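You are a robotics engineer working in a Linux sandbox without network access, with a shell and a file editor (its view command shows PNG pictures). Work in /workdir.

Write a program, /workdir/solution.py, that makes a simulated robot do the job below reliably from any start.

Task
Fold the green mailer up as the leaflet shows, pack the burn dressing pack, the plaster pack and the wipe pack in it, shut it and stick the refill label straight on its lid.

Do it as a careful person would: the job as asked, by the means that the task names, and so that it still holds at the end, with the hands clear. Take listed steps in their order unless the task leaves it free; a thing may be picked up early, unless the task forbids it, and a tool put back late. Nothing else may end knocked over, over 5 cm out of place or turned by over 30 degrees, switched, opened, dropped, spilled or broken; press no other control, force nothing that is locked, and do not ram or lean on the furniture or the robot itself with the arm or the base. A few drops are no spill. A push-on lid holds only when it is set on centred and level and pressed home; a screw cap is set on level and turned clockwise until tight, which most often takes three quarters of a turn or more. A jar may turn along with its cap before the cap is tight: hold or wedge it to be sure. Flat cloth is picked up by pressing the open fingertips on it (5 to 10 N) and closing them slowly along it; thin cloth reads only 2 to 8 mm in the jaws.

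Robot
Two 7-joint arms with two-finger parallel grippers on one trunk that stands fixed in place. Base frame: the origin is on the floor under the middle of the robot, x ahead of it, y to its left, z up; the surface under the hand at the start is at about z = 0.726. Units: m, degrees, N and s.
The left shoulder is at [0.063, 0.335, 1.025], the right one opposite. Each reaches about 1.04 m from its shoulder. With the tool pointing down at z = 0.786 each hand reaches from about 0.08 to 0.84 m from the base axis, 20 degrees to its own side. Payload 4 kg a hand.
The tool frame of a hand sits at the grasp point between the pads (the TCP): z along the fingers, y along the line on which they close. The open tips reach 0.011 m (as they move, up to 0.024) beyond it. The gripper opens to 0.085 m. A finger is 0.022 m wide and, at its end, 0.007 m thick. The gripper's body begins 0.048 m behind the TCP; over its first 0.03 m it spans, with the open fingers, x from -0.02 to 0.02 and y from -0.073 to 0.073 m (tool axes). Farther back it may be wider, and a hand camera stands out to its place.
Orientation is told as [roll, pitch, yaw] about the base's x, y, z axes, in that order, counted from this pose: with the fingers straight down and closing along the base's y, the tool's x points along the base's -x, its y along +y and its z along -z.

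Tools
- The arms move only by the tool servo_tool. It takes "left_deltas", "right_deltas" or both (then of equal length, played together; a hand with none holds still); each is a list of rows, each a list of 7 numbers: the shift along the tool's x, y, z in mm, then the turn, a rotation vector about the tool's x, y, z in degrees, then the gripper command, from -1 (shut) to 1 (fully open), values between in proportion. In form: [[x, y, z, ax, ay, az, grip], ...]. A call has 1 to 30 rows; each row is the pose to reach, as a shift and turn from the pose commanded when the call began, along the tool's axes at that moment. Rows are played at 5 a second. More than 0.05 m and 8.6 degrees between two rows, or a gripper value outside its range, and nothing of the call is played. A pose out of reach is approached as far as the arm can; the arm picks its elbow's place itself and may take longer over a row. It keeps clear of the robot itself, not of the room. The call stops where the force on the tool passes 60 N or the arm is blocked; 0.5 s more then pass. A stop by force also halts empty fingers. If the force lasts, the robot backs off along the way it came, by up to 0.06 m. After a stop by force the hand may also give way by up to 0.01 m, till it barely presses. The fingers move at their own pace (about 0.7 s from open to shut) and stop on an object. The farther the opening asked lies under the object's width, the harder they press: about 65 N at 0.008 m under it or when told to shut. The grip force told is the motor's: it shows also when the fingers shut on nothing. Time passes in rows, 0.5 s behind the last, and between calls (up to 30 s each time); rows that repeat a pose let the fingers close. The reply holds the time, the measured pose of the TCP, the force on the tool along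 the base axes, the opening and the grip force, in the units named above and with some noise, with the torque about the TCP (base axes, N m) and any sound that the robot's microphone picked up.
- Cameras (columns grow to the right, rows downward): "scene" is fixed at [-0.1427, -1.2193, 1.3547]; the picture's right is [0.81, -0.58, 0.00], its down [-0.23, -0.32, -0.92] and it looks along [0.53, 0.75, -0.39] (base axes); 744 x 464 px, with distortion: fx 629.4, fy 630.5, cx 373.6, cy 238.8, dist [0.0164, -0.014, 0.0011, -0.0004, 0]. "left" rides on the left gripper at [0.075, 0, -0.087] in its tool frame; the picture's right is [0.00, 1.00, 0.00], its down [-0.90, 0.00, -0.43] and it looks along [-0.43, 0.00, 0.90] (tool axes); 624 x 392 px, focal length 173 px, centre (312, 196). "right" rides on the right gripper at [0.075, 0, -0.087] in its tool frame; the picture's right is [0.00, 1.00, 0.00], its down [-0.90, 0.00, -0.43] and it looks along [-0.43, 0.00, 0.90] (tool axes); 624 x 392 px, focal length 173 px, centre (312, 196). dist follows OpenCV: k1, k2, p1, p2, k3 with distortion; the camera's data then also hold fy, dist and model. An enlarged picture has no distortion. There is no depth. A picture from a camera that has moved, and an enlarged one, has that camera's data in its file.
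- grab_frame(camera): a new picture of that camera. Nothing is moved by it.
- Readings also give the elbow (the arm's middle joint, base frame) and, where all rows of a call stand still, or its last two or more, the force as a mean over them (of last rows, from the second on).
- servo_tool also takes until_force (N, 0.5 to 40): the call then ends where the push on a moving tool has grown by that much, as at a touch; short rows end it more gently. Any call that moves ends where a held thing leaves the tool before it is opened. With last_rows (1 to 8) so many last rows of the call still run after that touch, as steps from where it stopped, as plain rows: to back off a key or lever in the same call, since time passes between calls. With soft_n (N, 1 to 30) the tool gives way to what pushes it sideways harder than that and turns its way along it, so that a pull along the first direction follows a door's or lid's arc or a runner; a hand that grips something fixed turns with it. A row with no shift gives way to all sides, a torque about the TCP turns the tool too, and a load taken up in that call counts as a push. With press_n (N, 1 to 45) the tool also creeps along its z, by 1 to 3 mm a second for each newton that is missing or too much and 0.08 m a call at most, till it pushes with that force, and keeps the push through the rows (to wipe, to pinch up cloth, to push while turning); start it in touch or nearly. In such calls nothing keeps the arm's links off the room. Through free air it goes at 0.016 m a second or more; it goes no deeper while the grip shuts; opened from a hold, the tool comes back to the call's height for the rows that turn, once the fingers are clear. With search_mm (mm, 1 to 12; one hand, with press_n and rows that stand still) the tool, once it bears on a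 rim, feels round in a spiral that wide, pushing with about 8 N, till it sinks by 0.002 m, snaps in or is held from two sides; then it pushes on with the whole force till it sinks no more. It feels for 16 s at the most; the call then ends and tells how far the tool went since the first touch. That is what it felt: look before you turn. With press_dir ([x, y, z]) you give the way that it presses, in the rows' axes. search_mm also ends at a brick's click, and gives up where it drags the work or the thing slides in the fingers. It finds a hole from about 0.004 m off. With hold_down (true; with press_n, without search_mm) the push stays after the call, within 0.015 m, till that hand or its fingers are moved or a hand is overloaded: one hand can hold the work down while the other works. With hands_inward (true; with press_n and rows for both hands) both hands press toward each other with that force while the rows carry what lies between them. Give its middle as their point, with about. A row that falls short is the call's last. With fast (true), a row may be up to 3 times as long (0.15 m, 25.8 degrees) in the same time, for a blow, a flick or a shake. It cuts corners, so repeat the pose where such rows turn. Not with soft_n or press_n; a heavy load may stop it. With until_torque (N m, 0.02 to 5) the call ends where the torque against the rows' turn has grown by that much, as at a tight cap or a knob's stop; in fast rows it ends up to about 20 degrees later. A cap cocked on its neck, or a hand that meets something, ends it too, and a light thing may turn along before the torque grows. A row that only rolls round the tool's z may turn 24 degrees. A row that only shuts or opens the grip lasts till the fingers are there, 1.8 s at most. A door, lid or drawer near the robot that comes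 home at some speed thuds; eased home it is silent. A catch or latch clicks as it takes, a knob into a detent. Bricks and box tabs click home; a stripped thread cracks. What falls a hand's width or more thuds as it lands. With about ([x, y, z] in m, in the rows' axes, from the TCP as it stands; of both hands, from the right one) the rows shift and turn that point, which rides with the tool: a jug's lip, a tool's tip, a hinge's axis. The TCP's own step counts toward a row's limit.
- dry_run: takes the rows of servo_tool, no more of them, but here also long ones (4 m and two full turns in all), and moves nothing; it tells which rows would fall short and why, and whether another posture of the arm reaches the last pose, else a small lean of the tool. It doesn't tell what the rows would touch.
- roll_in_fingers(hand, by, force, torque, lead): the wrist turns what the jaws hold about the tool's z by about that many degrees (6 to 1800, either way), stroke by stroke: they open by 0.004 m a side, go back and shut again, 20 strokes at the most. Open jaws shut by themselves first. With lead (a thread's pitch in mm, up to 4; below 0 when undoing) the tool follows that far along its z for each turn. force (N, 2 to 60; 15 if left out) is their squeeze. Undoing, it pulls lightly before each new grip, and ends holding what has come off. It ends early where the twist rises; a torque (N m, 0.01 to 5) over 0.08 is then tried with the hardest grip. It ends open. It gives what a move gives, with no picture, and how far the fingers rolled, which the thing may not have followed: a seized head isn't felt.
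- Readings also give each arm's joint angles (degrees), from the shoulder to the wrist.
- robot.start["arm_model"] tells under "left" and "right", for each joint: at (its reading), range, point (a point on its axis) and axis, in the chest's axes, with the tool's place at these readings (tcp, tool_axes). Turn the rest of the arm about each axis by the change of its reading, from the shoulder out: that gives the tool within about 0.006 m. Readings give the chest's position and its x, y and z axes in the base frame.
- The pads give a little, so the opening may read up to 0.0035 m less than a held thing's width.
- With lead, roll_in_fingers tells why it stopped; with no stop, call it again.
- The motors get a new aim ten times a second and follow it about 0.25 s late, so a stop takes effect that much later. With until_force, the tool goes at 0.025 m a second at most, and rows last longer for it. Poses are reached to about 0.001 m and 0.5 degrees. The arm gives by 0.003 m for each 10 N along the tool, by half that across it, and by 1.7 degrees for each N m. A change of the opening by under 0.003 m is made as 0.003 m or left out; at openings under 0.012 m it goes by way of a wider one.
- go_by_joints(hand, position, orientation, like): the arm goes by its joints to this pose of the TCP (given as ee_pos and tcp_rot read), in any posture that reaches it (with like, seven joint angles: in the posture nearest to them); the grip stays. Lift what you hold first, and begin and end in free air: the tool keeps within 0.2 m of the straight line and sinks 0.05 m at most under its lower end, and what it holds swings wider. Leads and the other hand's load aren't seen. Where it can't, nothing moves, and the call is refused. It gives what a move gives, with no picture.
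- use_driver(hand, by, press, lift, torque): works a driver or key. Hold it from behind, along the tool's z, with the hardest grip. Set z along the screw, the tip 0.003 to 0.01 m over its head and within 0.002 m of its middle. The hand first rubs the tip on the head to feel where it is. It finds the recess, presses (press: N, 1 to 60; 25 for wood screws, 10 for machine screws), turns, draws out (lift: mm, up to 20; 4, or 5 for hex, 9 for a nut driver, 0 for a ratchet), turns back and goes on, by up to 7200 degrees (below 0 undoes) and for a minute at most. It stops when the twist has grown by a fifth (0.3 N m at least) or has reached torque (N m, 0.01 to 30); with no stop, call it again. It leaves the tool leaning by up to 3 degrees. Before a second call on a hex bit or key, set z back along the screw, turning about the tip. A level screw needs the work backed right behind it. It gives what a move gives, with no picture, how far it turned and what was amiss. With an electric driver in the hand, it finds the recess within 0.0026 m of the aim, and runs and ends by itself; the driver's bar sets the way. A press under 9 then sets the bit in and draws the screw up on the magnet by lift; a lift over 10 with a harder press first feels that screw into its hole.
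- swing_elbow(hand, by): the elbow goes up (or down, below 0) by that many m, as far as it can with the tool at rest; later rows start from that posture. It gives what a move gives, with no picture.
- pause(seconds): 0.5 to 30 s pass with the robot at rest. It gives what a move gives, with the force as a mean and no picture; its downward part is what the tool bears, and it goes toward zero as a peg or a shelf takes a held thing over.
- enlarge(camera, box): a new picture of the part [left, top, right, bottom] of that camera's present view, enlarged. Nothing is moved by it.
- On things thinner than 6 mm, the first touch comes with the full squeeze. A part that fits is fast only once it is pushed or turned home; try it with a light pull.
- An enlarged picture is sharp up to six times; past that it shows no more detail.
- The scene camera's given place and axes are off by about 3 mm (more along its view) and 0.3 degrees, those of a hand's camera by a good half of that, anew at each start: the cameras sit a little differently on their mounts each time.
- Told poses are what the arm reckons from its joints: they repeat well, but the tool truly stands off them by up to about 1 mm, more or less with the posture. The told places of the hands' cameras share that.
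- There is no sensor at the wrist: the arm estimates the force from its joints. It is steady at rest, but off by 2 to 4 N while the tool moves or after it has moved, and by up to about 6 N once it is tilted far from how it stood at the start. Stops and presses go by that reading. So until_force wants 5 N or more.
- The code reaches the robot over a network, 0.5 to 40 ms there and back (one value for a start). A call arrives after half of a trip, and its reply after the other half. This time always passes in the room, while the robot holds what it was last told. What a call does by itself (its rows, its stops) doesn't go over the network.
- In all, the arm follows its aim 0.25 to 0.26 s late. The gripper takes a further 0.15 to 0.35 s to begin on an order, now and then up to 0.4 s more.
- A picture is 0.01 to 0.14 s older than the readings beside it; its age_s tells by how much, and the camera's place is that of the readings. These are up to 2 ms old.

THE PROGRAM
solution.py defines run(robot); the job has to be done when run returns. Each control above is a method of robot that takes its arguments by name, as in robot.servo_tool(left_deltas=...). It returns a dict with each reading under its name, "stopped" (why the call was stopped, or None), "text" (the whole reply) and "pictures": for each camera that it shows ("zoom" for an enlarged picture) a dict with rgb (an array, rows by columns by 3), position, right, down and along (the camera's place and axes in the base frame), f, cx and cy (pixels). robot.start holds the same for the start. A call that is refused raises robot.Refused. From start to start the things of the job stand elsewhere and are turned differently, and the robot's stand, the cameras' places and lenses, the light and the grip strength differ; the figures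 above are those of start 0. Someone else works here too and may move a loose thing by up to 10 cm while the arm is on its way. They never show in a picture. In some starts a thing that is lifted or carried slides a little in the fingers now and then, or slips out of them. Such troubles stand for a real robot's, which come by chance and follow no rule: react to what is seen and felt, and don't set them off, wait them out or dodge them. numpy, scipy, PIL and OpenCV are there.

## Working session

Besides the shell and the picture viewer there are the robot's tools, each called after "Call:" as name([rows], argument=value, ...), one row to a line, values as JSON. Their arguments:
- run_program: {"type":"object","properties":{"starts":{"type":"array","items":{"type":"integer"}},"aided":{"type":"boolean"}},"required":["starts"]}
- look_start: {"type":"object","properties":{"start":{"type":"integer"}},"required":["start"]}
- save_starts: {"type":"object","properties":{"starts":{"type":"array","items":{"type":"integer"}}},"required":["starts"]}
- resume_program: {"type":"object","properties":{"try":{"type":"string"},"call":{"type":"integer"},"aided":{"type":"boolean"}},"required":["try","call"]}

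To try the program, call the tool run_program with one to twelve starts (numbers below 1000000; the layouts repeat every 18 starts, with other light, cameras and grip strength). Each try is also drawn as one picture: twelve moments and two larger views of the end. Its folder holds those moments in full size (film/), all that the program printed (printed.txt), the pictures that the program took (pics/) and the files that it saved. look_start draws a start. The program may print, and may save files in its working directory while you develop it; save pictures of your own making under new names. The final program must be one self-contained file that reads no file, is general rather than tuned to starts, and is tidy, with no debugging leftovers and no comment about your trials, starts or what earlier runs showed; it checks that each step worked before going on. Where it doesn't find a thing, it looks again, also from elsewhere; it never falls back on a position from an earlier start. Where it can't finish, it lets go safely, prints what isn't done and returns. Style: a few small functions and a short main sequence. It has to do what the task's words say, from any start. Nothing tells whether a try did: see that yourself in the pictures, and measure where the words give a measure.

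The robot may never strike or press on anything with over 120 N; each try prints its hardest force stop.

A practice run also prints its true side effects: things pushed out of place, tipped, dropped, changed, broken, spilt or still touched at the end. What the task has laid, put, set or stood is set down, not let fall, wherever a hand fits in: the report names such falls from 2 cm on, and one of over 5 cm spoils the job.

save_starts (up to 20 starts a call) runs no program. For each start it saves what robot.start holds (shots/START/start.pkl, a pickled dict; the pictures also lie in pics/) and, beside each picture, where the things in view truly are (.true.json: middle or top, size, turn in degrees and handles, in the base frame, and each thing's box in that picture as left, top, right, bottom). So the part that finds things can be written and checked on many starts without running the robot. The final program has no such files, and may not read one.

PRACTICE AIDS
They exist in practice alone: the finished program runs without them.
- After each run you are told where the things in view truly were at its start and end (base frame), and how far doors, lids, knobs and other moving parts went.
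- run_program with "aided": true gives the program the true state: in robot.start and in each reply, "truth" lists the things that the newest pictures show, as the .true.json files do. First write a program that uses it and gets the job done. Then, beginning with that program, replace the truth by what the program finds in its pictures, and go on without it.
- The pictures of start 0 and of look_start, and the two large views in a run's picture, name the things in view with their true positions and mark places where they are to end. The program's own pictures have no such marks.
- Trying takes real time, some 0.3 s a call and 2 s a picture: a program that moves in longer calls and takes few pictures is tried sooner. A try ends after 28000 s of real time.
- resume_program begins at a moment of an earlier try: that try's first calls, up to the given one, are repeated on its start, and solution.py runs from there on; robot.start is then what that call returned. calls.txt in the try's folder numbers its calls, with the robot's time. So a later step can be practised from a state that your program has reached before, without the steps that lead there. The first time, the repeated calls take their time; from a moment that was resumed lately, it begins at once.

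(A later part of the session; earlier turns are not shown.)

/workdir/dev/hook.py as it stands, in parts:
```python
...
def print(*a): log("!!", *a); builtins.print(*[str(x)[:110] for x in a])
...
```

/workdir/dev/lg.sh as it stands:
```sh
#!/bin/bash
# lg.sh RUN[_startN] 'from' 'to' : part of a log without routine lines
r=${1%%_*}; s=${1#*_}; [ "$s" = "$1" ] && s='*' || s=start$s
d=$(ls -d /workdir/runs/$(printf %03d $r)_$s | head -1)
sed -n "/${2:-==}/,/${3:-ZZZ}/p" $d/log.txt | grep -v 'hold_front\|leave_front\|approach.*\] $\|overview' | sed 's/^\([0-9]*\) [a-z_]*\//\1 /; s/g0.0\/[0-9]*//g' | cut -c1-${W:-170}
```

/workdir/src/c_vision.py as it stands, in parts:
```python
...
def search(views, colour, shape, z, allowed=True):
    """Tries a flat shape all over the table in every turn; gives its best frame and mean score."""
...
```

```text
truly, at the end (base frame, m): refill label middle [0.633, -0.061, 0.796], turned -90.0 degrees; green mailer lid middle [0.634, -0.042, 0.794], turned to 91.5 degrees (shut 90.0, open 0.0); green mailer right wall top middle [0.633, -0.137, 0.796], turned to 91.5 degrees (shut 90.0, open 0.0); green mailer left wall top middle [0.634, 0.053, 0.796], turned to 90.7 degrees (shut 90.0, open 0.0); green mailer front wall middle [0.572, -0.042, 0.762], turned to 89.4 degrees (shut 90.0, open 0.0); green mailer tuck flap middle [0.575, -0.042, 0.761], turned to 88.1 degrees (shut 90.0, open 0.0); green mailer right lid wing middle [0.635, -0.13, 0.768], turned to 89.1 degrees (shut 90.0, open 0.0); green mailer right inner wall middle [0.633, -0.134, 0.762], turned to 87.9 degrees (shut 90.0, open 0.0); green mailer back wall middle [0.695, -0.042, 0.762], turned to 90.7 degrees (shut 90.0, open 0.0); green mailer left lid wing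 middle [0.635, 0.045, 0.768], turned to 89.1 degrees (shut 90.0, open 0.0); green mailer right outer wall middle [0.633, -0.141, 0.762], turned to 89.6 degrees (shut 90.0, open 0.0); green mailer left inner wall middle [0.634, 0.049, 0.762], turned to 88.7 degrees (shut 90.0, open 0.0); green mailer left outer wall middle [0.634, 0.056, 0.762], turned to 89.6 degrees (shut 90.0, open 0.0); label feeder middle [0.577, 0.362, 0.763], turned -94.0 degrees; refill tray middle [0.613, -0.396, 0.733], turned -113.0 degrees; mailer leaflet middle [1.018, -0.042, 0.859], turned -91.0 degrees
truly, parts that move: green mailer left front ear turns from 90 (shut) to 0 (open) degrees: -0 at the start, -8 to 172 on the way, 89.9 at the end; green mailer front wall turns from 90 (shut) to 0 (open) degrees: 0 at the start, 0 to 138.8 on the way, 89.4 at the end; green mailer right inner wall turns from 90 (shut) to 0 (open) degrees: 0 at the start, 0 to 99.6 on the way, 87.9 at the end; green mailer left outer wall turns from 90 (shut) to 0 (open) degrees: 0 at the start, -0.4 to 90.4 on the way, 89.6 at the end; green mailer left wall top turns from 90 (shut) to 0 (open) degrees: 0 at the start, 0 to 99.5 on the way, 90.7 at the end; green mailer right wall top turns from 90 (shut) to 0 (open) degrees: 0 at the start, 0 to 98.4 on the way, 91.5 at the end; green mailer left inner wall turns from 90 (shut) to 0 (open) degrees: 0 at the start, 0 to 99.8 on the way, 88.7 at the end; green mailer right front ear turns from 90 (shut) to 0 (open) degrees: -0 at the start, -8 to 172 on the way, 89.8 at the end

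start 80: the program ran to its end; ended at 962 s after 439 calls; force stops 0; side effects: none; picture: runs/080_start80/film.png
truly, at the start (base frame, m): green mailer middle [0.581, 0.034, 0.737], turned -69.0 degrees; burn dressing pack middle [0.607, -0.409, 0.747], turned -14.0 degrees; green mailer inside top [0.585, 0.035, 0.738], turned -69.0 degrees; plaster pack middle [0.587, -0.489, 0.747], turned -16.0 degrees; wipe pack middle [0.627, -0.326, 0.747], turned -12.0 degrees; refill label middle [0.615, 0.386, 0.81], turned -83.0 degrees; green mailer left front ear middle [0.449, 0.115, 0.737], turned to -0.0 degrees (shut 90.0, open 0.0); green mailer front wall middle [0.491, 0.0, 0.737], turned to 0.0 degrees (shut 90.0, open 0.0); refill tray middle [0.607, -0.409, 0.742], turned -14.0 degrees; green mailer left outer wall middle [0.534, 0.158, 0.737], turned to 0.0 degrees (shut 90.0, open 0.0); green mailer left wall top middle [0.521, 0.194, 0.737], turned to 0.0 degrees (shut 90.0, open 0.0); green mailer left inner wall middle [0.508, 0.229, 0.737], turned to 0.0 degrees (shut 90.0, open 0.0); green mailer left back ear middle [0.626, 0.182, 0.737], turned to 0.0 degrees (shut 90.0, open 0.0); green mailer right front ear middle [0.536, -0.114, 0.737], turned to -0.0 degrees (shut 90.0, open 0.0); green mailer back wall middle [0.671, 0.068, 0.737], turned to -0.0 degrees (shut 90.0, open 0.0); green mailer right outer wall middle [0.628, -0.091, 0.737], turned to 0.0 degrees (shut 90.0, open 0.0)
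truly, at the end (base frame, m): refill label middle [0.633, -0.064, 0.805], turned -89.0 degrees; green mailer lid middle [0.63, -0.044, 0.803], turned to 91.5 degrees (shut 90.0, open 0.0); green mailer right wall top middle [0.629, -0.139, 0.806], turned to 89.6 degrees (shut 90.0, open 0.0); green mailer left wall top middle [0.629, 0.051, 0.806], turned to 89.5 degrees (shut 90.0, open 0.0); green mailer front wall middle [0.568, -0.044, 0.771], turned to 89.4 degrees (shut 90.0, open 0.0); green mailer tuck flap middle [0.571, -0.044, 0.77], turned to 88.1 degrees (shut 90.0, open 0.0); green mailer right lid wing middle [0.631, -0.131, 0.778], turned to 89.1 degrees (shut 90.0, open 0.0); green mailer back wall middle [0.691, -0.044, 0.771], turned to 90.7 degrees (shut 90.0, open 0.0); green mailer right inner wall middle [0.629, -0.135, 0.772], turned to 89.9 degrees (shut 90.0, open 0.0); green mailer left lid wing middle [0.631, 0.043, 0.778], turned to 89.1 degrees (shut 90.0, open 0.0); green mailer right outer wall middle [0.629, -0.143, 0.772], turned to 89.6 degrees (shut 90.0, open 0.0); green mailer left inner wall middle [0.629, 0.047, 0.772], turned to 89.9 degrees (shut 90.0, open 0.0); green mailer left outer wall middle [0.629, 0.055, 0.772], turned to 89.6 degrees (shut 90.0, open 0.0); label feeder middle [0.652, 0.391, 0.773], turned -83.0 degrees; green plug middle [0.796, 0.191, 1.432], turned 4.0 degrees; refill tray middle [0.607, -0.409, 0.742], turned -14.0 degrees
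truly, parts that move: green mailer left front ear turns from 90 (shut) to 0 (open) degrees: -0 at the start, -14.4 to 172 on the way, 89.9 at the end; green mailer front wall turns from 90 (shut) to 0 (open) degrees: 0 at the start, 0 to 141.9 on the way, 89.4 at the end; green mailer left outer wall turns from 90 (shut) to 0 (open) degrees: 0 at the start, 0 to 90.4 on the way, 89.6 at the end; green mailer left wall top turns from 90 (shut) to 0 (open) degrees: 0 at the start, 0 to 99.2 on the way, 89.5 at the end; green mailer left inner wall turns from 90 (shut) to 0 (open) degrees: 0 at the start, -0.4 to 109.7 on the way, 89.9 at the end; green mailer left back ear turns from 90 (shut) to 0 (open) degrees: 0 at the start, -16.1 to 120.4 on the way, 89.6 at the end; green mailer right front ear turns from 90 (shut) to 0 (open) degrees: -0 at the start, -14.4 to 171.7 on the way, 89.8 at the end; green mailer back wall turns from 90 (shut) to 0 (open) degrees: -0 at the start, -0.5 to 149.1 on the way, 90.7 at the end

start 83: the program ran to its end; ended at 959 s after 427 calls; force stops 0; side effects: none; picture: runs/080_start83/film.png
truly, at the start (base frame, m): green mailer middle [0.584, -0.021, 0.723], turned -121.0 degrees; burn dressing pack middle [0.5, -0.445, 0.734], turned 167.0 degrees; green mailer inside top [0.587, -0.023, 0.725], turned -121.0 degrees; plaster pack middle [0.52, -0.364, 0.734], turned 165.0 degrees; wipe pack middle [0.481, -0.528, 0.734], turned 169.0 degrees; refill label middle [0.593, 0.35, 0.797], turned -111.0 degrees; refill tray middle [0.5, -0.445, 0.729], turned 167.0 degrees; green mailer right inner wall middle [0.478, -0.2, 0.723], turned to 0.0 degrees (shut 90.0, open 0.0); green mailer right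 front ear middle [0.44, -0.079, 0.723], turned to -0.0 degrees (shut 90.0, open 0.0); green mailer front wall middle [0.501, 0.027, 0.723], turned to 0.0 degrees (shut 90.0, open 0.0); green mailer right wall top middle [0.497, -0.168, 0.723], turned to 0.0 degrees (shut 90.0, open 0.0); green mailer right back ear middle [0.603, -0.175, 0.723], turned to 0.0 degrees (shut 90.0, open 0.0); green mailer right lid wing middle [0.691, -0.215, 0.723], turned to 0.0 degrees (shut 90.0, open 0.0); green mailer right outer wall middle [0.516, -0.136, 0.723], turned to 0.0 degrees (shut 90.0, open 0.0); green mailer left front ear middle [0.565, 0.132, 0.723], turned to -0.0 degrees (shut 90.0, open 0.0); green mailer left outer wall middle [0.652, 0.093, 0.723], turned to 0.0 degrees (shut 90.0, open 0.0)
truly, at the end (base frame, m): refill label middle [0.632, -0.059, 0.792], turned -90.0 degrees; green mailer lid middle [0.631, -0.04, 0.79], turned to 91.5 degrees (shut 90.0, open 0.0); green mailer right wall top middle [0.629, -0.135, 0.792], turned to 91.3 degrees (shut 90.0, open 0.0); green mailer left wall top middle [0.632, 0.055, 0.792], turned to 89.8 degrees (shut 90.0, open 0.0); green mailer front wall middle [0.569, -0.038, 0.757], turned to 89.4 degrees (shut 90.0, open 0.0); green mailer tuck flap middle [0.572, -0.039, 0.756], turned to 88.1 degrees (shut 90.0, open 0.0); green mailer right lid wing middle [0.63, -0.127, 0.764], turned to 89.1 degrees (shut 90.0, open 0.0); green mailer right inner wall middle [0.629, -0.131, 0.758], turned to 88.1 degrees (shut 90.0, open 0.0); green mailer back wall middle [0.692, -0.041, 0.758], turned to 90.7 degrees (shut 90.0, open 0.0); green mailer right outer wall middle [0.629, -0.138, 0.758], turned to 89.6 degrees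 (shut 90.0, open 0.0); green mailer left lid wing middle [0.634, 0.048, 0.764], turned to 89.1 degrees (shut 90.0, open 0.0); green mailer left inner wall middle [0.632, 0.052, 0.758], turned to 89.6 degrees (shut 90.0, open 0.0); green mailer left outer wall middle [0.632, 0.059, 0.758], turned to 89.6 degrees (shut 90.0, open 0.0); label feeder middle [0.628, 0.337, 0.759], turned -111.0 degrees; mailer leaflet middle [1.027, -0.046, 0.854], turned -92.0 degrees
truly, parts that move: green mailer right inner wall turns from 90 (shut) to 0 (open) degrees: 0 at the start, 0 to 100 on the way, 88.1 at the end; green mailer right front ear turns from 90 (shut) to 0 (open) degrees: -0 at the start, -5.7 to 172 on the way, 89.9 at the end; green mailer front wall turns from 90 (shut) to 0 (open) degrees: 0 at the start, 0 to 137.7 on the way, 89.4 at the end; green mailer right wall top turns from 90 (shut) to 0 (open) degrees: 0 at the start, 0 to 99 on the way, 91.3 at the end; green mailer right back ear turns from 90 (shut) to 0 (open) degrees: 0 at the start, -34.7 to 120 on the way, 89.6 at the end; green mailer right lid wing turns from 90 (shut) to 0 (open) degrees: 0 at the start, -0.7 to 89.4 on the way, 89.1 at the end; green mailer right outer wall turns from 90 (shut) to 0 (open) degrees: 0 at the start, -1.2 to 90.5 on the way, 89.6 at the end; green mailer left front ear turns from 90 (shut) to 0 (open) degrees: -0 at the start, -5.7 to 172 on the way, 89.9 at the end

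start 86: the program ran to its end; ended at 1092 s after 527 calls; force stops 0; side effects: none; picture: runs/080_start86/film.png
truly, at the start (base frame, m): green mailer middle [0.652, 0.229, 0.726], turned 149.0 degrees; burn dressing pack middle [0.695, -0.226, 0.737], turned -80.0 degrees; green mailer inside top [0.65, 0.226, 0.728], turned 149.0 degrees; plaster pack middle [0.613, -0.241, 0.737], turned -82.0 degrees; wipe pack middle [0.779, -0.212, 0.737], turned -78.0 degrees; refill label middle [0.598, 0.521, 0.8], turned -70.0 degrees; green mailer right wall top middle [0.506, 0.317, 0.726], turned to 0.0 degrees (shut 90.0, open 0.0); green mailer right inner wall middle [0.474, 0.337, 0.726], turned to 0.0 degrees (shut 90.0, open 0.0); green mailer right back ear middle [0.498, 0.211, 0.726], turned to 0.0 degrees (shut 90.0, open 0.0); green mailer right outer wall middle [0.538, 0.298, 0.726], turned to 0.0 degrees (shut 90.0, open 0.0); green mailer right lid wing middle [0.457, 0.124, 0.726], turned to 0.0 degrees (shut 90.0, open 0.0); green mailer right front ear middle [0.596, 0.373, 0.726], turned to -0.0 degrees (shut 90.0, open 0.0); green mailer back wall middle [0.603, 0.147, 0.726], turned to -0.0 degrees (shut 90.0, open 0.0); green mailer lid middle [0.554, 0.066, 0.726], turned to 0.0 degrees (shut 90.0, open 0.0); green mailer front wall middle [0.702, 0.311, 0.726], turned to 0.0 degrees (shut 90.0, open 0.0); label feeder middle [0.633, 0.534, 0.762], turned -70.0 degrees
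truly, at the end (base frame, m): refill label middle [0.63, 0.011, 0.795], turned -91.0 degrees; green mailer lid middle [0.629, 0.032, 0.793], turned to 91.5 degrees (shut 90.0, open 0.0); green mailer right wall top middle [0.629, -0.063, 0.795], turned to 90.1 degrees (shut 90.0, open 0.0); green mailer left wall top middle [0.629, 0.127, 0.795], turned to 90.4 degrees (shut 90.0, open 0.0); green mailer front wall middle [0.567, 0.032, 0.761], turned to 89.4 degrees (shut 90.0, open 0.0); green mailer tuck flap middle [0.57, 0.032, 0.76], turned to 88.1 degrees (shut 90.0, open 0.0); green mailer right lid wing middle [0.63, -0.055, 0.767], turned to 89.1 degrees (shut 90.0, open 0.0); green mailer back wall middle [0.69, 0.032, 0.761], turned to 90.7 degrees (shut 90.0, open 0.0); green mailer right inner wall middle [0.629, -0.059, 0.761], turned to 89.3 degrees (shut 90.0, open 0.0); green mailer left lid wing middle [0.63, 0.119, 0.767], turned to 89.1 degrees (shut 90.0, open 0.0); green mailer right outer wall middle [0.629, -0.067, 0.761], turned to 89.6 degrees (shut 90.0, open 0.0); green mailer left inner wall middle [0.629, 0.123, 0.761], turned to 89.0 degrees (shut 90.0, open 0.0); green mailer left outer wall middle [0.629, 0.13, 0.761], turned to 89.6 degrees (shut 90.0, open 0.0); refill tray middle [0.685, -0.228, 0.732], turned -80.0 degrees; label feeder middle [0.633, 0.534, 0.762], turned -70.0 degrees; mailer leaflet middle [0.996, 0.185, 0.858], turned -83.0 degrees
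truly, parts that move: green mailer right wall top turns from 90 (shut) to 0 (open) degrees: 0 at the start, 0 to 99.1 on the way, 90.1 at the end; green mailer right inner wall turns from 90 (shut) to 0 (open) degrees: 0 at the start, 0 to 103.5 on the way, 89.3 at the end; green mailer right back ear turns from 90 (shut) to 0 (open) degrees: 0 at the start, -34.9 to 120.3 on the way, 89.6 at the end; green mailer right outer wall turns from 90 (shut) to 0 (open) degrees: 0 at the start, -0.6 to 90.6 on the way, 89.6 at the end; green mailer right lid wing turns from 90 (shut) to 0 (open) degrees: 0 at the start, 0 to 90.2 on the way, 89.1 at the end; green mailer right front ear turns from 90 (shut) to 0 (open) degrees: -0 at the start, -14.8 to 171.2 on the way, 89.8 at the end; green mailer back wall turns from 90 (shut) to 0 (open) degrees: -0 at the start, -0.2 to 149.1 on the way, 90.7 at the end; green mailer lid turns from 90 (shut) to 0 (open) degrees: 0 at the start, -1.3 to 91.5 on the way, 91.5 at the end
Trying to pack the wipe pack: the jaws missed the pack.

start 88: the program ran to its end; ended at 942 s after 422 calls; force stops 0; side effects: none; picture: runs/080_start88/film.png
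truly, at the start (base frame, m): green mailer middle [0.563, -0.019, 0.728], turned -107.0 degrees; burn dressing pack middle [0.689, -0.461, 0.739], turned 179.0 degrees; green mailer inside top [0.567, -0.02, 0.73], turned -107.0 degrees; plaster pack middle [0.69, -0.378, 0.739], turned 177.0 degrees; wipe pack middle [0.687, -0.546, 0.739], turned -179.0 degrees; refill label middle [0.631, 0.305, 0.802], turned -94.0 degrees; green mailer front wall middle [0.471, 0.008, 0.728], turned to 0.0 degrees (shut 90.0, open 0.0); green mailer left front ear middle [0.507, 0.125, 0.728], turned to -0.0 degrees (shut 90.0, open 0.0); green mailer right inner wall middle [0.503, -0.219, 0.728], turned to 0.0 degrees (shut 90.0, open 0.0); green mailer right wall top middle [0.514, -0.183, 0.728], turned to 0.0 degrees (shut 90.0, open 0.0); green mailer right front ear middle [0.437, -0.109, 0.728], turned to -0.0 degrees (shut 90.0, open 0.0); green mailer left outer wall middle [0.601, 0.108, 0.728], turned to 0.0 degrees (shut 90.0, open 0.0); green mailer right outer wall middle [0.525, -0.147, 0.728], turned to 0.0 degrees (shut 90.0, open 0.0); green mailer left wall top middle [0.612, 0.145, 0.728], turned to 0.0 degrees (shut 90.0, open 0.0); green mailer right back ear middle [0.619, -0.164, 0.728], turned to 0.0 degrees (shut 90.0, open 0.0); refill tray middle [0.689, -0.461, 0.734], turned 179.0 degrees
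truly, at the end (base frame, m): refill label middle [0.637, -0.061, 0.797], turned -91.0 degrees; green mailer lid middle [0.635, -0.042, 0.795], turned to 91.5 degrees (shut 90.0, open 0.0); green mailer right wall top middle [0.633, -0.137, 0.797], turned to 89.1 degrees (shut 90.0, open 0.0); green mailer left wall top middle [0.635, 0.053, 0.797], turned to 90.7 degrees (shut 90.0, open 0.0); green mailer front wall middle [0.572, -0.041, 0.763], turned to 89.4 degrees (shut 90.0, open 0.0); green mailer tuck flap middle [0.575, -0.041, 0.762], turned to 88.1 degrees (shut 90.0, open 0.0); green mailer right lid wing middle [0.634, -0.13, 0.769], turned to 89.1 degrees (shut 90.0, open 0.0); green mailer right inner wall middle [0.633, -0.134, 0.764], turned to 90.3 degrees (shut 90.0, open 0.0); green mailer back wall middle [0.695, -0.043, 0.763], turned to 90.7 degrees (shut 90.0, open 0.0); green mailer right outer wall middle [0.633, -0.141, 0.763], turned to 89.6 degrees (shut 90.0, open 0.0); green mailer left lid wing middle [0.637, 0.045, 0.769], turned to 89.1 degrees (shut 90.0, open 0.0); green mailer left inner wall middle [0.635, 0.049, 0.763], turned to 88.7 degrees (shut 90.0, open 0.0); green mailer left outer wall middle [0.635, 0.056, 0.763], turned to 89.6 degrees (shut 90.0, open 0.0); label feeder middle [0.668, 0.303, 0.764], turned -94.0 degrees; mailer leaflet middle [0.987, -0.145, 0.86], turned -95.0 degrees
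truly, parts that move: green mailer front wall turns from 90 (shut) to 0 (open) degrees: 0 at the start, 0 to 139 on the way, 89.4 at the end; green mailer left front ear turns from 90 (shut) to 0 (open) degrees: -0 at the start, -8.4 to 172 on the way, 89.9 at the end; green mailer right inner wall turns from 90 (shut) to 0 (open) degrees: 0 at the start, -0.3 to 104.4 on the way, 90.3 at the end; green mailer right wall top turns from 90 (shut) to 0 (open) degrees: 0 at the start, 0 to 91.8 on the way, 89.1 at the end; green mailer right front ear turns from 90 (shut) to 0 (open) degrees: -0 at the start, -8.4 to 171.5 on the way, 89.6 at the end; green mailer left outer wall turns from 90 (shut) to 0 (open) degrees: 0 at the start, 0 to 90.4 on the way, 89.6 at the end; green mailer right outer wall turns from 90 (shut) to 0 (open) degrees: 0 at the start, -1.4 to 90.5 on the way, 89.6 at the end; green mailer left wall top turns from 90 (shut) to 0 (open) degrees: 0 at the start, -0.2 to 99.5 on the way, 90.7 at the end

start 79: the program ran to its end; ended at 1090 s after 467 calls; force stops 0; side effects: none; picture: runs/080_start79/film.png
truly, at the start (base frame, m): green mailer middle [0.558, 0.082, 0.723], turned -71.0 degrees; burn dressing pack middle [0.772, -0.388, 0.734], turned 172.0 degrees; green mailer inside top [0.562, 0.083, 0.725], turned -71.0 degrees; plaster pack middle [0.783, -0.306, 0.734], turned 170.0 degrees; wipe pack middle [0.761, -0.473, 0.734], turned 174.0 degrees; refill label middle [0.602, 0.397, 0.797], turned -109.0 degrees; green mailer left front ear middle [0.429, 0.168, 0.723], turned to -0.0 degrees (shut 90.0, open 0.0); green mailer left outer wall middle [0.516, 0.208, 0.723], turned to 0.0 degrees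 (shut 90.0, open 0.0); green mailer front wall middle [0.468, 0.051, 0.723], turned to 0.0 degrees (shut 90.0, open 0.0); green mailer left wall top middle [0.504, 0.244, 0.723], turned to 0.0 degrees (shut 90.0, open 0.0); green mailer left inner wall middle [0.492, 0.279, 0.723], turned to 0.0 degrees (shut 90.0, open 0.0); green mailer left back ear middle [0.609, 0.228, 0.723], turned to 0.0 degrees (shut 90.0, open 0.0); green mailer back wall middle [0.649, 0.113, 0.723], turned to -0.0 degrees (shut 90.0, open 0.0); green mailer right front ear middle [0.508, -0.064, 0.723], turned to -0.0 degrees (shut 90.0, open 0.0); green mailer right inner wall middle [0.625, -0.115, 0.723], turned to 0.0 degrees (shut 90.0, open 0.0); green mailer right outer wall middle [0.601, -0.044, 0.723], turned to 0.0 degrees (shut 90.0, open 0.0)
truly, at the end (base frame, m): refill label middle [0.629, -0.064, 0.792], turned -90.0 degrees; green mailer lid middle [0.629, -0.044, 0.79], turned to 91.5 degrees (shut 90.0, open 0.0); green mailer right wall top middle [0.628, -0.139, 0.793], turned to 83.3 degrees (shut 90.0, open 0.0); green mailer left wall top middle [0.628, 0.051, 0.792], turned to 89.2 degrees (shut 90.0, open 0.0); green mailer front wall middle [0.566, -0.044, 0.757], turned to 89.4 degrees (shut 90.0, open 0.0); green mailer tuck flap middle [0.569, -0.044, 0.756], turned to 88.1 degrees (shut 90.0, open 0.0); green mailer right lid wing middle [0.629, -0.131, 0.764], turned to 89.1 degrees (shut 90.0, open 0.0); green mailer back wall middle [0.689, -0.044, 0.758], turned to 90.7 degrees (shut 90.0, open 0.0); green mailer right inner wall middle [0.628, -0.135, 0.759], turned to 96.1 degrees (shut 90.0, open 0.0); green mailer left lid wing middle [0.629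, 0.043, 0.764], turned to 89.1 degrees (shut 90.0, open 0.0); green mailer right outer wall middle [0.628, -0.142, 0.758], turned to 89.6 degrees (shut 90.0, open 0.0); green mailer left inner wall middle [0.628, 0.047, 0.758], turned to 90.2 degrees (shut 90.0, open 0.0); green mailer left outer wall middle [0.628, 0.055, 0.758], turned to 89.6 degrees (shut 90.0, open 0.0); label feeder middle [0.637, 0.384, 0.759], turned -109.0 degrees; refill tray middle [0.772, -0.389, 0.729], turned 172.0 degrees
truly, parts that move: green mailer left front ear turns from 90 (shut) to 0 (open) degrees: -0 at the start, -13.5 to 170.8 on the way, 89.8 at the end; green mailer left outer wall turns from 90 (shut) to 0 (open) degrees: 0 at the start, -0.4 to 90.5 on the way, 89.6 at the end; green mailer front wall turns from 90 (shut) to 0 (open) degrees: 0 at the start, 0 to 141.4 on the way, 89.4 at the end; green mailer left wall top turns from 90 (shut) to 0 (open) degrees: 0 at the start, 0 to 99.3 on the way, 89.2 at the end; green mailer left inner wall turns from 90 (shut) to 0 (open) degrees: 0 at the start, 0 to 116.2 on the way, 90.2 at the end; green mailer left back ear turns from 90 (shut) to 0 (open) degrees: 0 at the start, -14.8 to 121.9 on the way, 89.6 at the end; green mailer back wall turns from 90 (shut) to 0 (open) degrees: -0 at the start, -0.1 to 148.6 on the way, 90.7 at the end; green mailer right front ear turns from 90 (shut) to 0 (open) degrees: -0 at the start, -13.5 to 172 on the way, 89.6 at the end
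Trying to roll the right wall in: the side wall's tabs did not click home.

start 82: the program ran to its end; ended at 989 s after 427 calls; force stops 0; side effects: none; picture: runs/080_start82/film.png
truly, at the start (base frame, m): green mailer middle [0.582, -0.061, 0.723], turned -82.0 degrees; burn dressing pack middle [0.589, -0.516, 0.734], turned 109.0 degrees; green mailer inside top [0.586, -0.06, 0.725], turned -82.0 degrees; plaster pack middle [0.668, -0.489, 0.734], turned 107.0 degrees; wipe pack middle [0.509, -0.543, 0.734], turned 111.0 degrees; refill label middle [0.614, 0.28, 0.797], turned -115.0 degrees; green mailer left front ear middle [0.471, 0.047, 0.723], turned to -0.0 degrees (shut 90.0, open 0.0); green mailer front wall middle [0.487, -0.075, 0.723], turned to 0.0 degrees (shut 90.0, open 0.0); green mailer left outer wall middle [0.563, 0.071, 0.723], turned to 0.0 degrees (shut 90.0, open 0.0); green mailer left wall top middle [0.557, 0.108, 0.723], turned to 0.0 degrees (shut 90.0, open 0.0); green mailer left inner wall middle [0.552, 0.145, 0.723], turned to 0.0 degrees (shut 90.0, open 0.0); green mailer right inner wall middle [0.612, -0.267, 0.723], turned to 0.0 degrees (shut 90.0, open 0.0); green mailer right front ear middle [0.506, -0.196, 0.723], turned to -0.0 degrees (shut 90.0, open 0.0); refill tray middle [0.589, -0.516, 0.729], turned 109.0 degrees; green mailer left back ear middle [0.658, 0.074, 0.723], turned to 0.0 degrees (shut 90.0, open 0.0); green mailer right wall top middle [0.607, -0.23, 0.723], turned to 0.0 degrees (shut 90.0, open 0.0)
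truly, at the end (base frame, m): refill label middle [0.627, -0.06, 0.792], turned -92.0 degrees; green mailer lid middle [0.629, -0.04, 0.79], turned to 91.5 degrees (shut 90.0, open 0.0); green mailer right wall top middle [0.624, -0.135, 0.792], turned to 89.2 degrees (shut 90.0, open 0.0); green mailer left wall top middle [0.632, 0.055, 0.793], turned to 87.6 degrees (shut 90.0, open 0.0); green mailer front wall middle [0.566, -0.038, 0.758], turned to 89.4 degrees (shut 90.0, open 0.0); green mailer tuck flap middle [0.569, -0.038, 0.757], turned to 88.1 degrees (shut 90.0, open 0.0); green mailer right lid wing middle [0.626, -0.128, 0.764], turned to 89.1 degrees (shut 90.0, open 0.0); green mailer right inner wall middle [0.624, -0.132, 0.759], turned to 90.2 degrees (shut 90.0, open 0.0); green mailer back wall middle [0.689, -0.043, 0.758], turned to 90.7 degrees (shut 90.0, open 0.0); green mailer right outer wall middle [0.624, -0.139, 0.758], turned to 89.6 degrees (shut 90.0, open 0.0); green mailer left lid wing middle [0.633, 0.047, 0.764], turned to 89.1 degrees (shut 90.0, open 0.0); green mailer left inner wall middle [0.632, 0.051, 0.759], turned to 91.8 degrees (shut 90.0, open 0.0); green mailer left outer wall middle [0.632, 0.058, 0.758], turned to 89.6 degrees (shut 90.0, open 0.0); label feeder middle [0.647, 0.264, 0.759], turned -115.0 degrees; mailer leaflet middle [1.02, -0.067, 0.855], turned -92.0 degrees
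truly, parts that move: green mailer left front ear turns from 90 (shut) to 0 (open) degrees: -0 at the start, -5.2 to 172 on the way, 90 at the end; green mailer front wall turns from 90 (shut) to 0 (open) degrees: 0 at the start, 0 to 137.4 on the way, 89.4 at the end; green mailer left outer wall turns from 90 (shut) to 0 (open) degrees: 0 at the start, -0.6 to 90.4 on the way, 89.6 at the end; green mailer left wall top turns from 90 (shut) to 0 (open) degrees: 0 at the start, 0 to 99.4 on the way, 87.6 at the end; green mailer left inner wall turns from 90 (shut) to 0 (open) degrees: 0 at the start, 0 to 109.6 on the way, 91.8 at the end; green mailer right inner wall turns from 90 (shut) to 0 (open) degrees: 0 at the start, 0 to 108.4 on the way, 90.2 at the end; green mailer right front ear turns from 90 (shut) to 0 (open) degrees: -0 at the start, -5.2 to 172 on the way, 89.5 at the end; green mailer left back ear turns from 90 (shut) to 0 (open) degrees: 0 at the start, -8.1 to 121.5 on the way, 89.9 at the end
```

```bash
cd /workdir; W=200 dev/lg.sh 80_79 'raise the right wall' 'fold the left ears' | sed 's/ dressing.*//; s/ plaster.*//; s/ wipe.*//' | head -120
```

```text
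== raise the right wall after call 84
91 raise_side:931 t246 R[-25,-256,137]F[1,-2,1]g45.6/0 box[604,0,0,0] 
92 raise_side:932 t248 L[-62,52,73]F[-2,-2,-1]g2.9/92 box[604,5,0,12] F=85 lbe=-13 low=2 lwt=5
93 pinch:387 t248 R[-20,-251,95]F[1,0,1]g45.6/0 box[603,4,0,13] 
94 pinch:388 t250 R[-12,-218,88]F[0,-1,2]g45.6/0 box[603,4,0,13] 
95 pinch:389 t252 R[-12,-219,88]F[0,-1,2]g2.9/91 box[603,5,0,12] F=90 lwt=2 rwt=0
96 raise_side:934 t257 L[-62,43,41]F[-2,0,0]g2.9/91 R[-12,-93,127]F[0,-4,6]g2.9/91 box[604,2,0,0] low=1 lwt=1 rbe=90 rfe=92 riw=1 row=90 rwt=4
97 raise_side:935 t262 box[604,2,0,0] 
98 raise_side:936 t264 R[-11,-167,108]F[1,-2,3]g2.9/91 box[603,1,0,0] rbe=89 riw=0 row=57 rwt=1
99 release:399 t265 R[-13,-165,106]F[0,0,1]g40.0/0 box[604,0,0,0] riw=1 row=49
100 release:400 t266 R[-23,-186,139]F[0,0,1]g40.0/0 box[604,0,0,0] row=48
101 raise_side:938 t268 R[-22,-232,310]F[1,1,0] box[604,0,0,0] 
  LOOK err [3.9, -0.9, -0.0, -0.5] right_outer=49/48 2s
== roll the right wall in after call 108
115 stand_back_wall:952 t292 R[149,-59,195]F[-1,1,3] box[607,0,-1,0] 
116 stand_back_wall:953 t296 R[76,-61,202]F[0,0,2] box[607,0,-1,0] B=90 lid=2
117 stand_back_wall:954 t298 R[-17,-231,309]F[-1,-1,2] box[607,0,-1,0] B=87 lid=1
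118 swing:378 t305 R[-17,-231,309]F[0,1,1] q[-54,41,-66,91,-8,50,-1] box[607,0,-1,0] B=86
119 roll_side:980 t309 R[-9,-229,68]F[1,0,2]g30.0/0 box[607,0,-1,0] 
120 roll_side:981 t316 R[-12,-97,54]F[0,-2,7]g32.0/85 box[607,2,0,1] rfe=90 riw=45 row=86 rwt=80
121 roll_side:981 t322 R[-9,-85,27]F[0,-1,6]g31.6/2 box[607,0,-1,0] B=85 rbe=90 riw=59 row=90 rwt=94
122 roll_side:983 t327 R[4,-95,16]F[1,2,2]g9.2/45 box[607,-1,-1,1] low=1 riw=103 rwt=77
123 roll_side:984 t332 R[4,-95,16]F[1,2,2]g9.2/45 box[607,-1,-1,1] 
124 roll_side:983 t336 R[4,-95,16]F[1,0,-2]g9.2/23 box[607,-1,-1,1] riw=113 rwt=67
125 roll_side:984 t341 R[4,-95,16]F[0,1,-2]g9.2/24 box[607,-1,-1,1] 
126 roll_side:983 t346 R[3,-95,16]F[1,2,-3]g9.2/24 box[607,-1,-1,1] riw=119 rwt=61
127 roll_side:984 t350 R[3,-95,16]F[2,2,-2]g9.2/24 box[607,-1,-1,1] riw=118 rwt=62
128 roll_side:987 t356 R[3,-95,17]F[0,1,0]g24.4/0 box[607,-1,-1,0] riw=102 row=89 rwt=71
129 roll_side:988 t360 R[-17,-231,309]F[0,0,2] box[607,0,-1,0] B=84 low=0 rfe=89 riw=66
!! Trying to roll the right wall in: the side wall's tabs did not click home.
135 swing:378 t376 L[-90,217,349]F[2,0,0] q[36,11,24,88,-1,67,-12] box[607,0,-1,0] rbe=86
  LOOK err [4.4, 0.4, -0.0, 0.4]  3s
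== roll the right wall in after call 140
146 swing:378 t402 R[-18,-230,309]F[0,0,2] q[-20,29,-11,82,-38,72,117] box[611,0,-1,0] B=82
147 stand_back_wall:952 t404 R[114,-59,194]F[0,1,2] box[611,0,-1,0] 
148 stand_back_wall:953 t407 R[76,-59,202]F[0,0,1] box[611,0,-1,0] B=89 lid=2
149 stand_back_wall:954 t409 R[-18,-230,309]F[0,1,3] box[611,0,-1,0] B=87 lid=1
150 swing:378 t416 R[-18,-230,309]F[0,-1,2] q[-54,41,-66,91,-8,50,-1] box[611,0,-1,0] B=85
151 roll_side:980 t418 R[-11,-144,103]F[0,1,2]g30.0/0 box[611,0,-1,0] B=84 rbe=88 row=51
152 roll_side:981 t426 R[-12,-88,56]F[0,-1,4]g49.7/1 box[611,1,0,0] rbe=89 rfe=90 riw=60 row=89 rwt=52
153 roll_side:981 t430 R[-11,-84,24]F[1,-2,4]g33.5/2 box[611,1,-1,0] B=83 riw=92 row=88 rwt=62
154 roll_side:983 t435 R[0,-95,15]F[0,-2,-2]g9.2/21 box[612,0,0,0] low=1 rbe=90 riw=118 row=90
155 roll_side:984 t440 R[0,-95,15]F[0,-1,-3]g9.2/21 box[612,0,0,0] riw=117
156 roll_side:983 t445 R[3,-95,15]F[2,0,-1]g9.2/25 box[611,0,-1,0] riw=119 rwt=60
157 roll_side:984 t449 R[3,-95,14]F[2,-1,-2]g9.2/25 box[611,0,-1,0] riw=118 rwt=61
158 roll_side:983 t454 R[2,-95,15]F[2,-1,-2]g9.2/9 box[611,0,-1,0] rwt=62
159 roll_side:984 t459 R[3,-95,14]F[1,-2,-3]g9.2/9 box[611,0,-1,1] riw=107 rwt=73
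160 roll_side:987 t465 R[2,-94,16]F[1,1,1]g23.7/0 box[611,0,-1,0] B=88 low=0 riw=96 rwt=84 >> heard: click, click
161 roll_side:988 t469 R[-18,-229,309]F[2,-1,1] box[611,0,-1,0] lid=0
  LOOK err [3.9, -0.9, -0.0, 0.2] back=89/88 2s
== fold the left ears in after call 168
```

```bash
cd /workdir && cat src/e_fold.py
```

```text
# ---------------------------------------------------------------- folding the mailer

HOLD = Pose((-62, 45, 42), lean(-90, 30))


def aloft(axes, gap=0):
    """A pose beside the mailer and higher than its open lid."""
    return Pose((-20, 230, 310), axes, gap)


def square(box, *creases, angle=90):
    """Notes that these creases now keep their angle."""
    box.update(dict.fromkeys(creases, angle), fixed=box["fixed"].union(creases))


def hold_front(rig, box, side):
    """Pinches the front wall and stands it upright, which holds the whole mailer."""
    way = [aloft(lean(-90, 20, 15), 60), HOLD.opened(60).backed(80)]
    rig.prepare(box, side, way + [HOLD])
    rig.move(box, {side: way})
    rig.pinch(box, {side: HOLD}, 60, 40, aside=(-60 * heading(box["front"])[0], 0, 0))


def leave_front(rig, box, side):
    rig.release([side], 50, 60)
    rig.move(box, {side: [aloft(lean(-90, 20, 15))]})


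def press_down(rig, box, side, way, force):
    """Takes a hand along a way and leaves it pressing down at the end."""
    rig.prepare(box, side, way)
    rig.move(box, {side: way})
    rig.move(box, {side: way[-1:] * 6}, press_n=force, hold_down=True,
             press_dir=(-way[-1].mirrored(side).axes[2]).tolist())
    check(rig.aim[side].tip[2] - box["z"] > way[-1].tip[2] - 10, "the pressing finger slid off")


def fold_front(rig, bench, box):
    """One hand presses on the base; the other comes up under the overhanging front wall."""
    slide_blank(rig, bench, box)
    lifter = RIGHT if box["y"] > 0 else LEFT
    ramp, pressing = lean(0, 0, 35), lean(-90, 30)

    def under_edge(angle, depth):
        edge = vec(-62, 30, 0) + rot("y", angle) @ (-68, 0, 0)
        return Pose(edge + ramp @ (-11, 0, depth), ramp)

    def on_face(angle, near):
        return pushing("front", (-119, 30), lean(0, 0, near), front=angle)

    press = Pose((50, 50, CARD + 1 + tip_extent(pressing, vec(0, 0, 1))), pressing)
    down = [aloft(lean(-90, 20, 15)), press.moved(0, 0, 40), press.moved(0, 0, 9), press]
    come = [aloft(lean(0, 0, 10)), Pose((-100, 60, 130), lean(0, 0, 15)),
            Pose((-155, 30, 40), ramp), Pose((-155, 30, -25), ramp)]
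    fold = ([under_edge(-4, 18)] + [under_edge(a, 18 - a / 8) for a in range(0, 56, 5)]
            + [on_face(a, np.interp(a, (60, 110), (35, 15))) for a in range(62, 147, 7)])
    leave = [on_face(a, 15) for a in range(140, 60, -10)] + [Pose((-115, 30, 55), lean(0, 0, 15))]
    rig.prepare(box, lifter, come + fold + leave + come[1::-1])
    press_down(rig, box, -lifter, down, 42)
    rig.move(box, {lifter: come})
    rig.move(box, {lifter: fold}, step=8)
    rig.wait(10)
    rig.move(box, {lifter: leave}, step=12)
    rig.move(box, {lifter: come[1::-1], -lifter: [press.moved(0, 0, 90), down[0]]})
    look(rig, box, front=78)
    check(box["front"] > 60, "the front wall does not stand")
    square(box, "front", angle=min(box["front"] - 2, 84))


def fold_back(rig, bench, box):
    """The left hand tips the blank up; the right takes a back ear and creases the wall by it."""
    def offered(pose, back):
        pose = pose.turned(rot("x", np.interp(back, (0, 55), (15, 0))), (0, -200, 0))
        turn = rot("z", box["yaw"] + np.interp(back, (0, 90), (26, 0)))
        return pose.turned(turn).moved(np.interp(back, (0, 90), (5, 35)), 0, 0)

    def on_ear(back, ear=0):
        return offered(pinching("left_back_ear", (104, 126), rot("y", 90) @ lean(-90, 65),
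                                back=back, left_back_ear=ear), back)

    fold = [on_ear(a, np.interp(a, (120, 150), (0, -35)))
            for a in np.linspace(box.setdefault("back", 0), 150, 16)]
    come = [fold[0].opened(45).backed(60).moved(*shift) for shift in ((-80, 0, 200), (0, 0, 40))]
    ease = [on_ear(*angles) for angles in ((140, -20), (130, 0), (120, 10), (105, 5), (92, 0))]
    leave = [ease[-1].backed(90), aloft(lean(-90, 30, 10))]
    hold_front(rig, box, LEFT)
    rig.prepare(box, RIGHT, come + fold + ease + leave)
    rig.move(box, {RIGHT: come})
    rig.move(box, {LEFT: [offered(HOLD.mirrored(), 0).mirrored()]}, turn=3)
    rig.pinch(box, {RIGHT: fold[0]}, 45, 45)
    leave_front(rig, box, LEFT)
    rig.move(box, {RIGHT: fold}, turn=5)
    rig.wait(10)
    rig.move(box, {RIGHT: ease}, turn=5)
    rig.release([RIGHT], 40, 55)
    rig.move(box, {RIGHT: leave})
    box.update(x=box["x"] + 35, yaw=0)
    look(rig, box, back=85)
    check(box["back"] > 65, "the back wall does not stand")


def carry(rig, box, side, place):
    """Slides the mailer, held by its front wall, to another place."""
    box.update(place)
    rig.move(box, {side: [HOLD]}, step=12, turn=3)


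def fold_ears(rig, bench, box, side):
    """Sweeps both ears of a side far inward with a fingertip, so that they spring back square."""
    def front(angle):
        return pushing("left_front_ear", (-98, 140), lean(-90, 10 - angle / 16),
                       front=90, left_front_ear=angle)

    def back(angle):
        axes = lean(np.interp(angle, (30, 140), (0, 80)), np.interp(angle, (55, 165), (45, 5)),
                    np.interp(angle, (0, 50, 165), (-10, 5, 24)))
        return pushing("left_back_ear", (82, 140), axes, left_back_ear=angle,
                       back=np.interp(angle, (0, 30, 90, 165), (88, 92, 86, 80)))

    sweep = [*range(0, 166, 15), *[165] * 12, 150, 120, 90, 70]
    come = [aloft(lean(-90, 10, 10)), front(0).moved(-25, 0, 70)]
    fold = ([front(0).moved(-25, 0, 0)] + [front(a) for a in sweep] + [front(70).moved(0, 10, 70)]
            + [back(0).moved(*shift) for shift in ((0, 70, 50), (35, 45, 10), (35, 0, 0))]
            + [back(a) for a in sweep] + [back(70).moved(-20, 60, 60)])
    leave = [aloft(lean(0, 25, 15))]
    hold_front(rig, box, -side)
    carry(rig, box, -side, bench.place_for_side(side))
    rig.prepare(box, side, come + fold + leave)
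    rig.move(box, {side: come})
    rig.move(box, {side: fold}, step=13)
    rig.move(box, {side: leave})
    leave_front(rig, box, -side)
    ears = {f"{HANDS[side]}_{wall}_ear": 90 for wall in ("front", "back")}
    look(rig, box, **ears)
    check(all(box[ear] > 25 for ear in ears), "an ear still stands out")
    square(box, *ears)


def across(out, near=15):
    """Tool axes with the jaws across a side wall, leaning clear of the lid."""
    return rot("x", -out) @ lean(0, 0, near)


def raise_side(rig, bench, box, side):
    """One hand tips the mailer up; the other takes the end of the side wall and creases it."""
    pivot, tilt = (200, 12) if side == RIGHT else (100, 18)

    def tipped(pose, outer):
        return pose.turned(rot("x", tilt * max(1 - outer / 35, 0)), (0, -pivot, 0))

    def on_wall(outer, bend=0):
        return tipped(pinching("left_inner", (-12, 222), across(90), left_outer=outer,
                               left_top=bend / 2, left_inner=bend / 2), outer)

    crease, rig.clicks = HANDS[side] + "_outer", 0
    angles = np.maximum((0, 9, 18, 27, 35, 45, 55, 65, 75, 85, 92, 95), box.setdefault(crease, 0))
    fold = [on_wall(a, min(a / 7, 5, 95 - a)) for a in angles]
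    come = [aloft(across(45)), fold[0].opened(45).backed(45).moved(0, 0, 40)]
    hold = [tipped(HOLD.mirrored(), a).mirrored() for a in angles]
    ease = [on_wall(a) for a in (85, 75, 65, 58)]
    leave = [aloft(across(25))]
    hold_front(rig, box, -side)
    rig.prepare(box, side, come + fold + ease + leave)
    rig.move(box, {side: come})
    rig.move(box, {-side: hold[:1]}, turn=4)
    rig.pinch(box, {side: fold[0]}, 45, 35)
    rig.move(box, {side: fold, -side: hold}, turn=5)
    rig.wait(4)
    rig.move(box, {side: ease}, turn=5)
    rig.release([side], 40, 40)
    rig.move(box, {side: leave})
    leave_front(rig, box, -side)
    look(rig, box, **{crease: 48})
    check(box[crease] > 30, "the side wall does not stand")


def stand_back_wall(rig, box, side):
    """Pushes the back wall upright by the tuck flap, so that the side wall can pass its ear."""
    axes = lean(-90, 50)
    behind = 95 + 200 * heading(box["back"])[0]
    come = [aloft(lean(-90, 40, 10)), Pose((behind, 140, 250), axes), Pose((behind, 60, 195), axes)]
    push = [Pose((u, 60, 203), axes) for u in (45, 50, 55, 60, 65, 75)]
    leave = [Pose((75, 140, 250), axes), come[0]]
    rig.prepare(box, side, come + push + leave)
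    rig.move(box, {side: come})
    rig.move(box, {side: push}, step=10)
    rig.move(box, {side: leave})


def roll_side(rig, bench, box, side):
    """Open jaws roll the inner wall over the ears and squeeze it in; the palm presses it home."""
    def jaw(v, h, out, gap, near=15):
        middle = vec(1.7 * near - 37.5, v, h) + across(out)[:, 1] * gap / 2
        return Pose(middle, across(out, near), gap)

    hand = HANDS[side]
    end = vec(-12, 98, 0) + vec(0, *heading(box[hand + "_outer"])) * 144
    come = [aloft(across(45), 30), Pose(end + (0, 35, 30), across(45), 30),
            Pose(np.maximum(end + (0, 35, -40), (-12, 0, 30)), across(50), 30)]
    roll = [jaw(*row) for row in (
        (150, 36, 66, 64), (125, 37, 66, 64), (101, 37, 62, 64), (101, 37, 62, 54),
        (101, 37, 62, 44), *[(101, 37, 62, 32)] * 8, *[(101, 37, 62, 46)] * 4, (100, 36, 45, 52),
        *[(100, 35, 32, 64)] * 3, (100, 35, 14, 52), (100, 25, 13, 42), (100, 20, 11, 33))]
    squeeze = [jaw(*row, 23) for row in (
        (100, 13, 0, 36), (103, 13, -7, 36), *[(103, 15, -7, 12)] * 10, *[(99.5, 17, 0, 8.5)] * 5)]
    seat = [jaw(99.5, h, 0, 8.5, 23) for h in (17, 17, -5, -5, -5, -5, 17)]
    leave = [seat[0].opened(24).moved(0, 0, 85), aloft(across(0))]
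    box.setdefault(hand + "_inner", 0)
    hold_front(rig, box, -side)
    if side == RIGHT:
        stand_back_wall(rig, box, side)
    rig.prepare(box, side, come + roll + squeeze + seat + leave)
    rig.move(box, {side: come})
    rig.move(box, {side: roll}, step=7, turn=4)
    for _ in range(3):
        rig.move(box, {side: squeeze}, step=7, turn=4)
        rig.move(box, {side: seat}, step=3)
        if rig.clicks:
            break
    rig.move(box, {side: [pose.opened(24) for pose in seat]}, step=3)
    rig.move(box, {side: leave}, step=20)
    leave_front(rig, box, -side)
    check(rig.clicks, "the side wall's tabs did not click home")
    square(box, "front", hand + "_outer", hand + "_top", hand + "_inner")
    look(rig, box, back=89)


def centre_box(rig, bench, box, x=630):
    """Between the open fingers of both hands the box slides to where they can work on it."""
    def beside(v, h):
        return Pose((-8, v, h), lean(90, 22, 18), 56)

    place = bench.place_for_box(x)
    come = [aloft(lean(90, 22, 18)), beside(165, 130), beside(135, 80), beside(130, 35)]
    for _ in range(3):
        if apart(box, place) < 25 and abs(box["yaw"]) < 6:
            return
        for side in sorted(HANDS, key=lambda side: -side * (box["y"] - place["y"])):
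            rig.approach(side, [pose.placed(frame, side) for frame, way in (
                (box, come), ({**box, **place}, come[::-1])) for pose in way], box["y"])
        rig.move(box, dict.fromkeys(HANDS, come))
        rig.move(box, dict.fromkeys(HANDS, [beside(106, 35)]), step=6)
        box.update(place)
        rig.move(box, dict.fromkeys(HANDS, [beside(106, 35)] * 2), step=12, turn=3)
        rig.move(box, dict.fromkeys(HANDS, come[::-1]))
        look(rig, box)
    raise Trouble("the box does not come along")
```

```bash
cd /workdir && for d in runs/080_start* runs/077_start*; do echo -n "$(basename $d) g=$(grep -m1 'raise_side:93.*g2.9' $d/log.txt | sed 's/.*g2.9\/\([0-9]*\).*/\1/'): "; grep 'roll_side:98[347]' $d/log.txt | sed 's/ dressing.*>>/ >>/; s/ plaster.*>>/ >>/; s/ wipe.*>>/ >>/' | python3 -c "
import sys,re
o=[]
for l in sys.stdin:
    ln=re.search(r'roll_side:98(\d)',l).group(1); g=re.search(r'g([\d.]+/\d+)',l).group(1); w=re.findall(r'[lr]wt=(\d+)',l)
    o.append({'3':'sq','4':'seat','7':'open'}[ln]+('['+g+']' if ln=='3' else '')+':'+','.join(w)+('*' if 'click' in l else '')+(' |' if ln=='7' else ''))
print(' '.join(o))"; done
```

```text
080_start71 g=84: sq[9.1/18]:76 seat:81* open:90 | sq[9.1/64]:69 seat:70 sq[9.6/5]:81* sq[9.6/6]: seat:85 open:89 |
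080_start73 g=: sq[9.6/3]:81* seat: open:91 | sq[10.4/47]:80* sq[12.4/9]:81 sq[18.0/2]:82 sq[9.6/4]:83 seat:88 open:91 |
080_start74 g=74: sq[9.7/8]:80* seat:86 open:92 | sq[9.2/8]:70 seat:86* open:91 |
080_start76 g=: sq[9.6/5]:68 seat:85* open:90 | sq[9.6/6]:78 seat:81* seat:82 open:91 |
080_start77 g=: sq[9.2/12]:72 sq[9.2/36]: seat:73 sq[9.2/7]:69 seat:83* open:88 | sq[14.0/9]:80* sq[9.2/15]:79 seat:80 open:91 |
080_start78 g=: sq[9.6/7]:81* sq[9.6/7]: seat:85 open:92 | sq[9.2/11]:80* seat:81 open:91 |
080_start79 g=92: sq[9.2/45]:77 seat: sq[9.2/23]:67 seat: sq[9.2/24]:61 seat:62 open:71 | sq[9.2/21]: seat: sq[9.2/25]:60 seat:61 sq[9.2/9]:62 seat:73 open:84* | sq[9.2/22]:64 seat:66 sq[9.2/28]:72,83 seat: sq[9.2/18]:69 seat:70 open:89* |
080_start80 g=: sq[14.4/13]:78 sq[15.6/1]:76 sq[9.7/0]:78 seat:90* open: | sq[10.5/5]:69 sq[9.4/26]:71 seat:72 sq[9.7/1]:80* sq[9.7/1]: seat:91 open:90 |
080_start82 g=: sq[9.2/7]:72 seat:82* open:89 | sq[15.9/1]:78 sq[9.2/40]:70 seat:71 sq[9.2/9]:78 seat:80* open:88 |
080_start83 g=47: sq[9.6/1]:80* sq[9.6/5]: seat:81 seat:89 open:91 | sq[9.6/20]:80* seat: open:90 |
080_start86 g=50: sq[16.7/2]:76 sq[9.5/1]:77 seat:88* open:91 | sq[9.5/8]:70 seat:80* open:91 |
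080_start88 g=: sq[9.7/4]:76 sq[9.7/3]: seat:86* open:89 | sq[9.7/14]:77 seat:81* open:91 |
077_start54 g=59: sq[17.6/1]:76 sq[9.6/4]:77 seat:90* open:91 | sq[9.6/9]:80 seat:81* open:91 |
077_start57 g=: sq[9.6/4]:80* seat:86 open:91 | sq[9.2/4]:72 seat:81* seat:85 open:90 |
077_start59 g=: sq[9.2/10]:77 sq[9.5/10]: seat:85* open:90 | sq[13.7/8]:80* sq[9.2/38]:81 seat: open:91 |
077_start60 g=: sq[9.6/1]:81* sq[9.2/30]: seat: open:90 | sq[9.2/10]:72 seat:87* open:90 |
077_start61 g=: sq[9.5/2]:79 sq[9.5/3]: seat:88* open:91 | sq[12.5/1]:76 sq[9.5/6]:77 seat:86* open:91 |
077_start63 g=: sq[16.8/1]:79 sq[9.7/22]:80* seat:94 seat:95 open:94 | sq[9.2/9]:73 seat:81* open:91 |
077_start64 g=: sq[9.6/3]:76 seat:88* open:91 | sq[9.6/2]:73 seat:87* open:89 |
077_start65 g=: sq[18.4/1]:78 sq[9.6/2]:80 seat:91* open: | sq[9.6/8]:80* seat:87 open:91 |
077_start66 g=: sq[9.2/50]:72 seat:76 seat:91* open: | sq[9.2/6]:79 seat:81* seat:82 open:91 |
077_start67 g=: sq[9.7/4]:76 seat:84* seat:87 open:90 | sq[9.7/3]:78 seat:86* open:90 |
077_start69 g=78: sq[9.1/16]:69 seat:77 sq[13.1/0]:73 sq[9.1/1]:76 seat:87* open: | sq[18.8/2]:80 sq[9.7/12]:* seat: open:90 |
077_start70 g=: sq[9.2/9]:75 sq[9.2/8]:76 seat:82* open:90 | sq[9.6/6]:75 seat:86* open:91 |
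```

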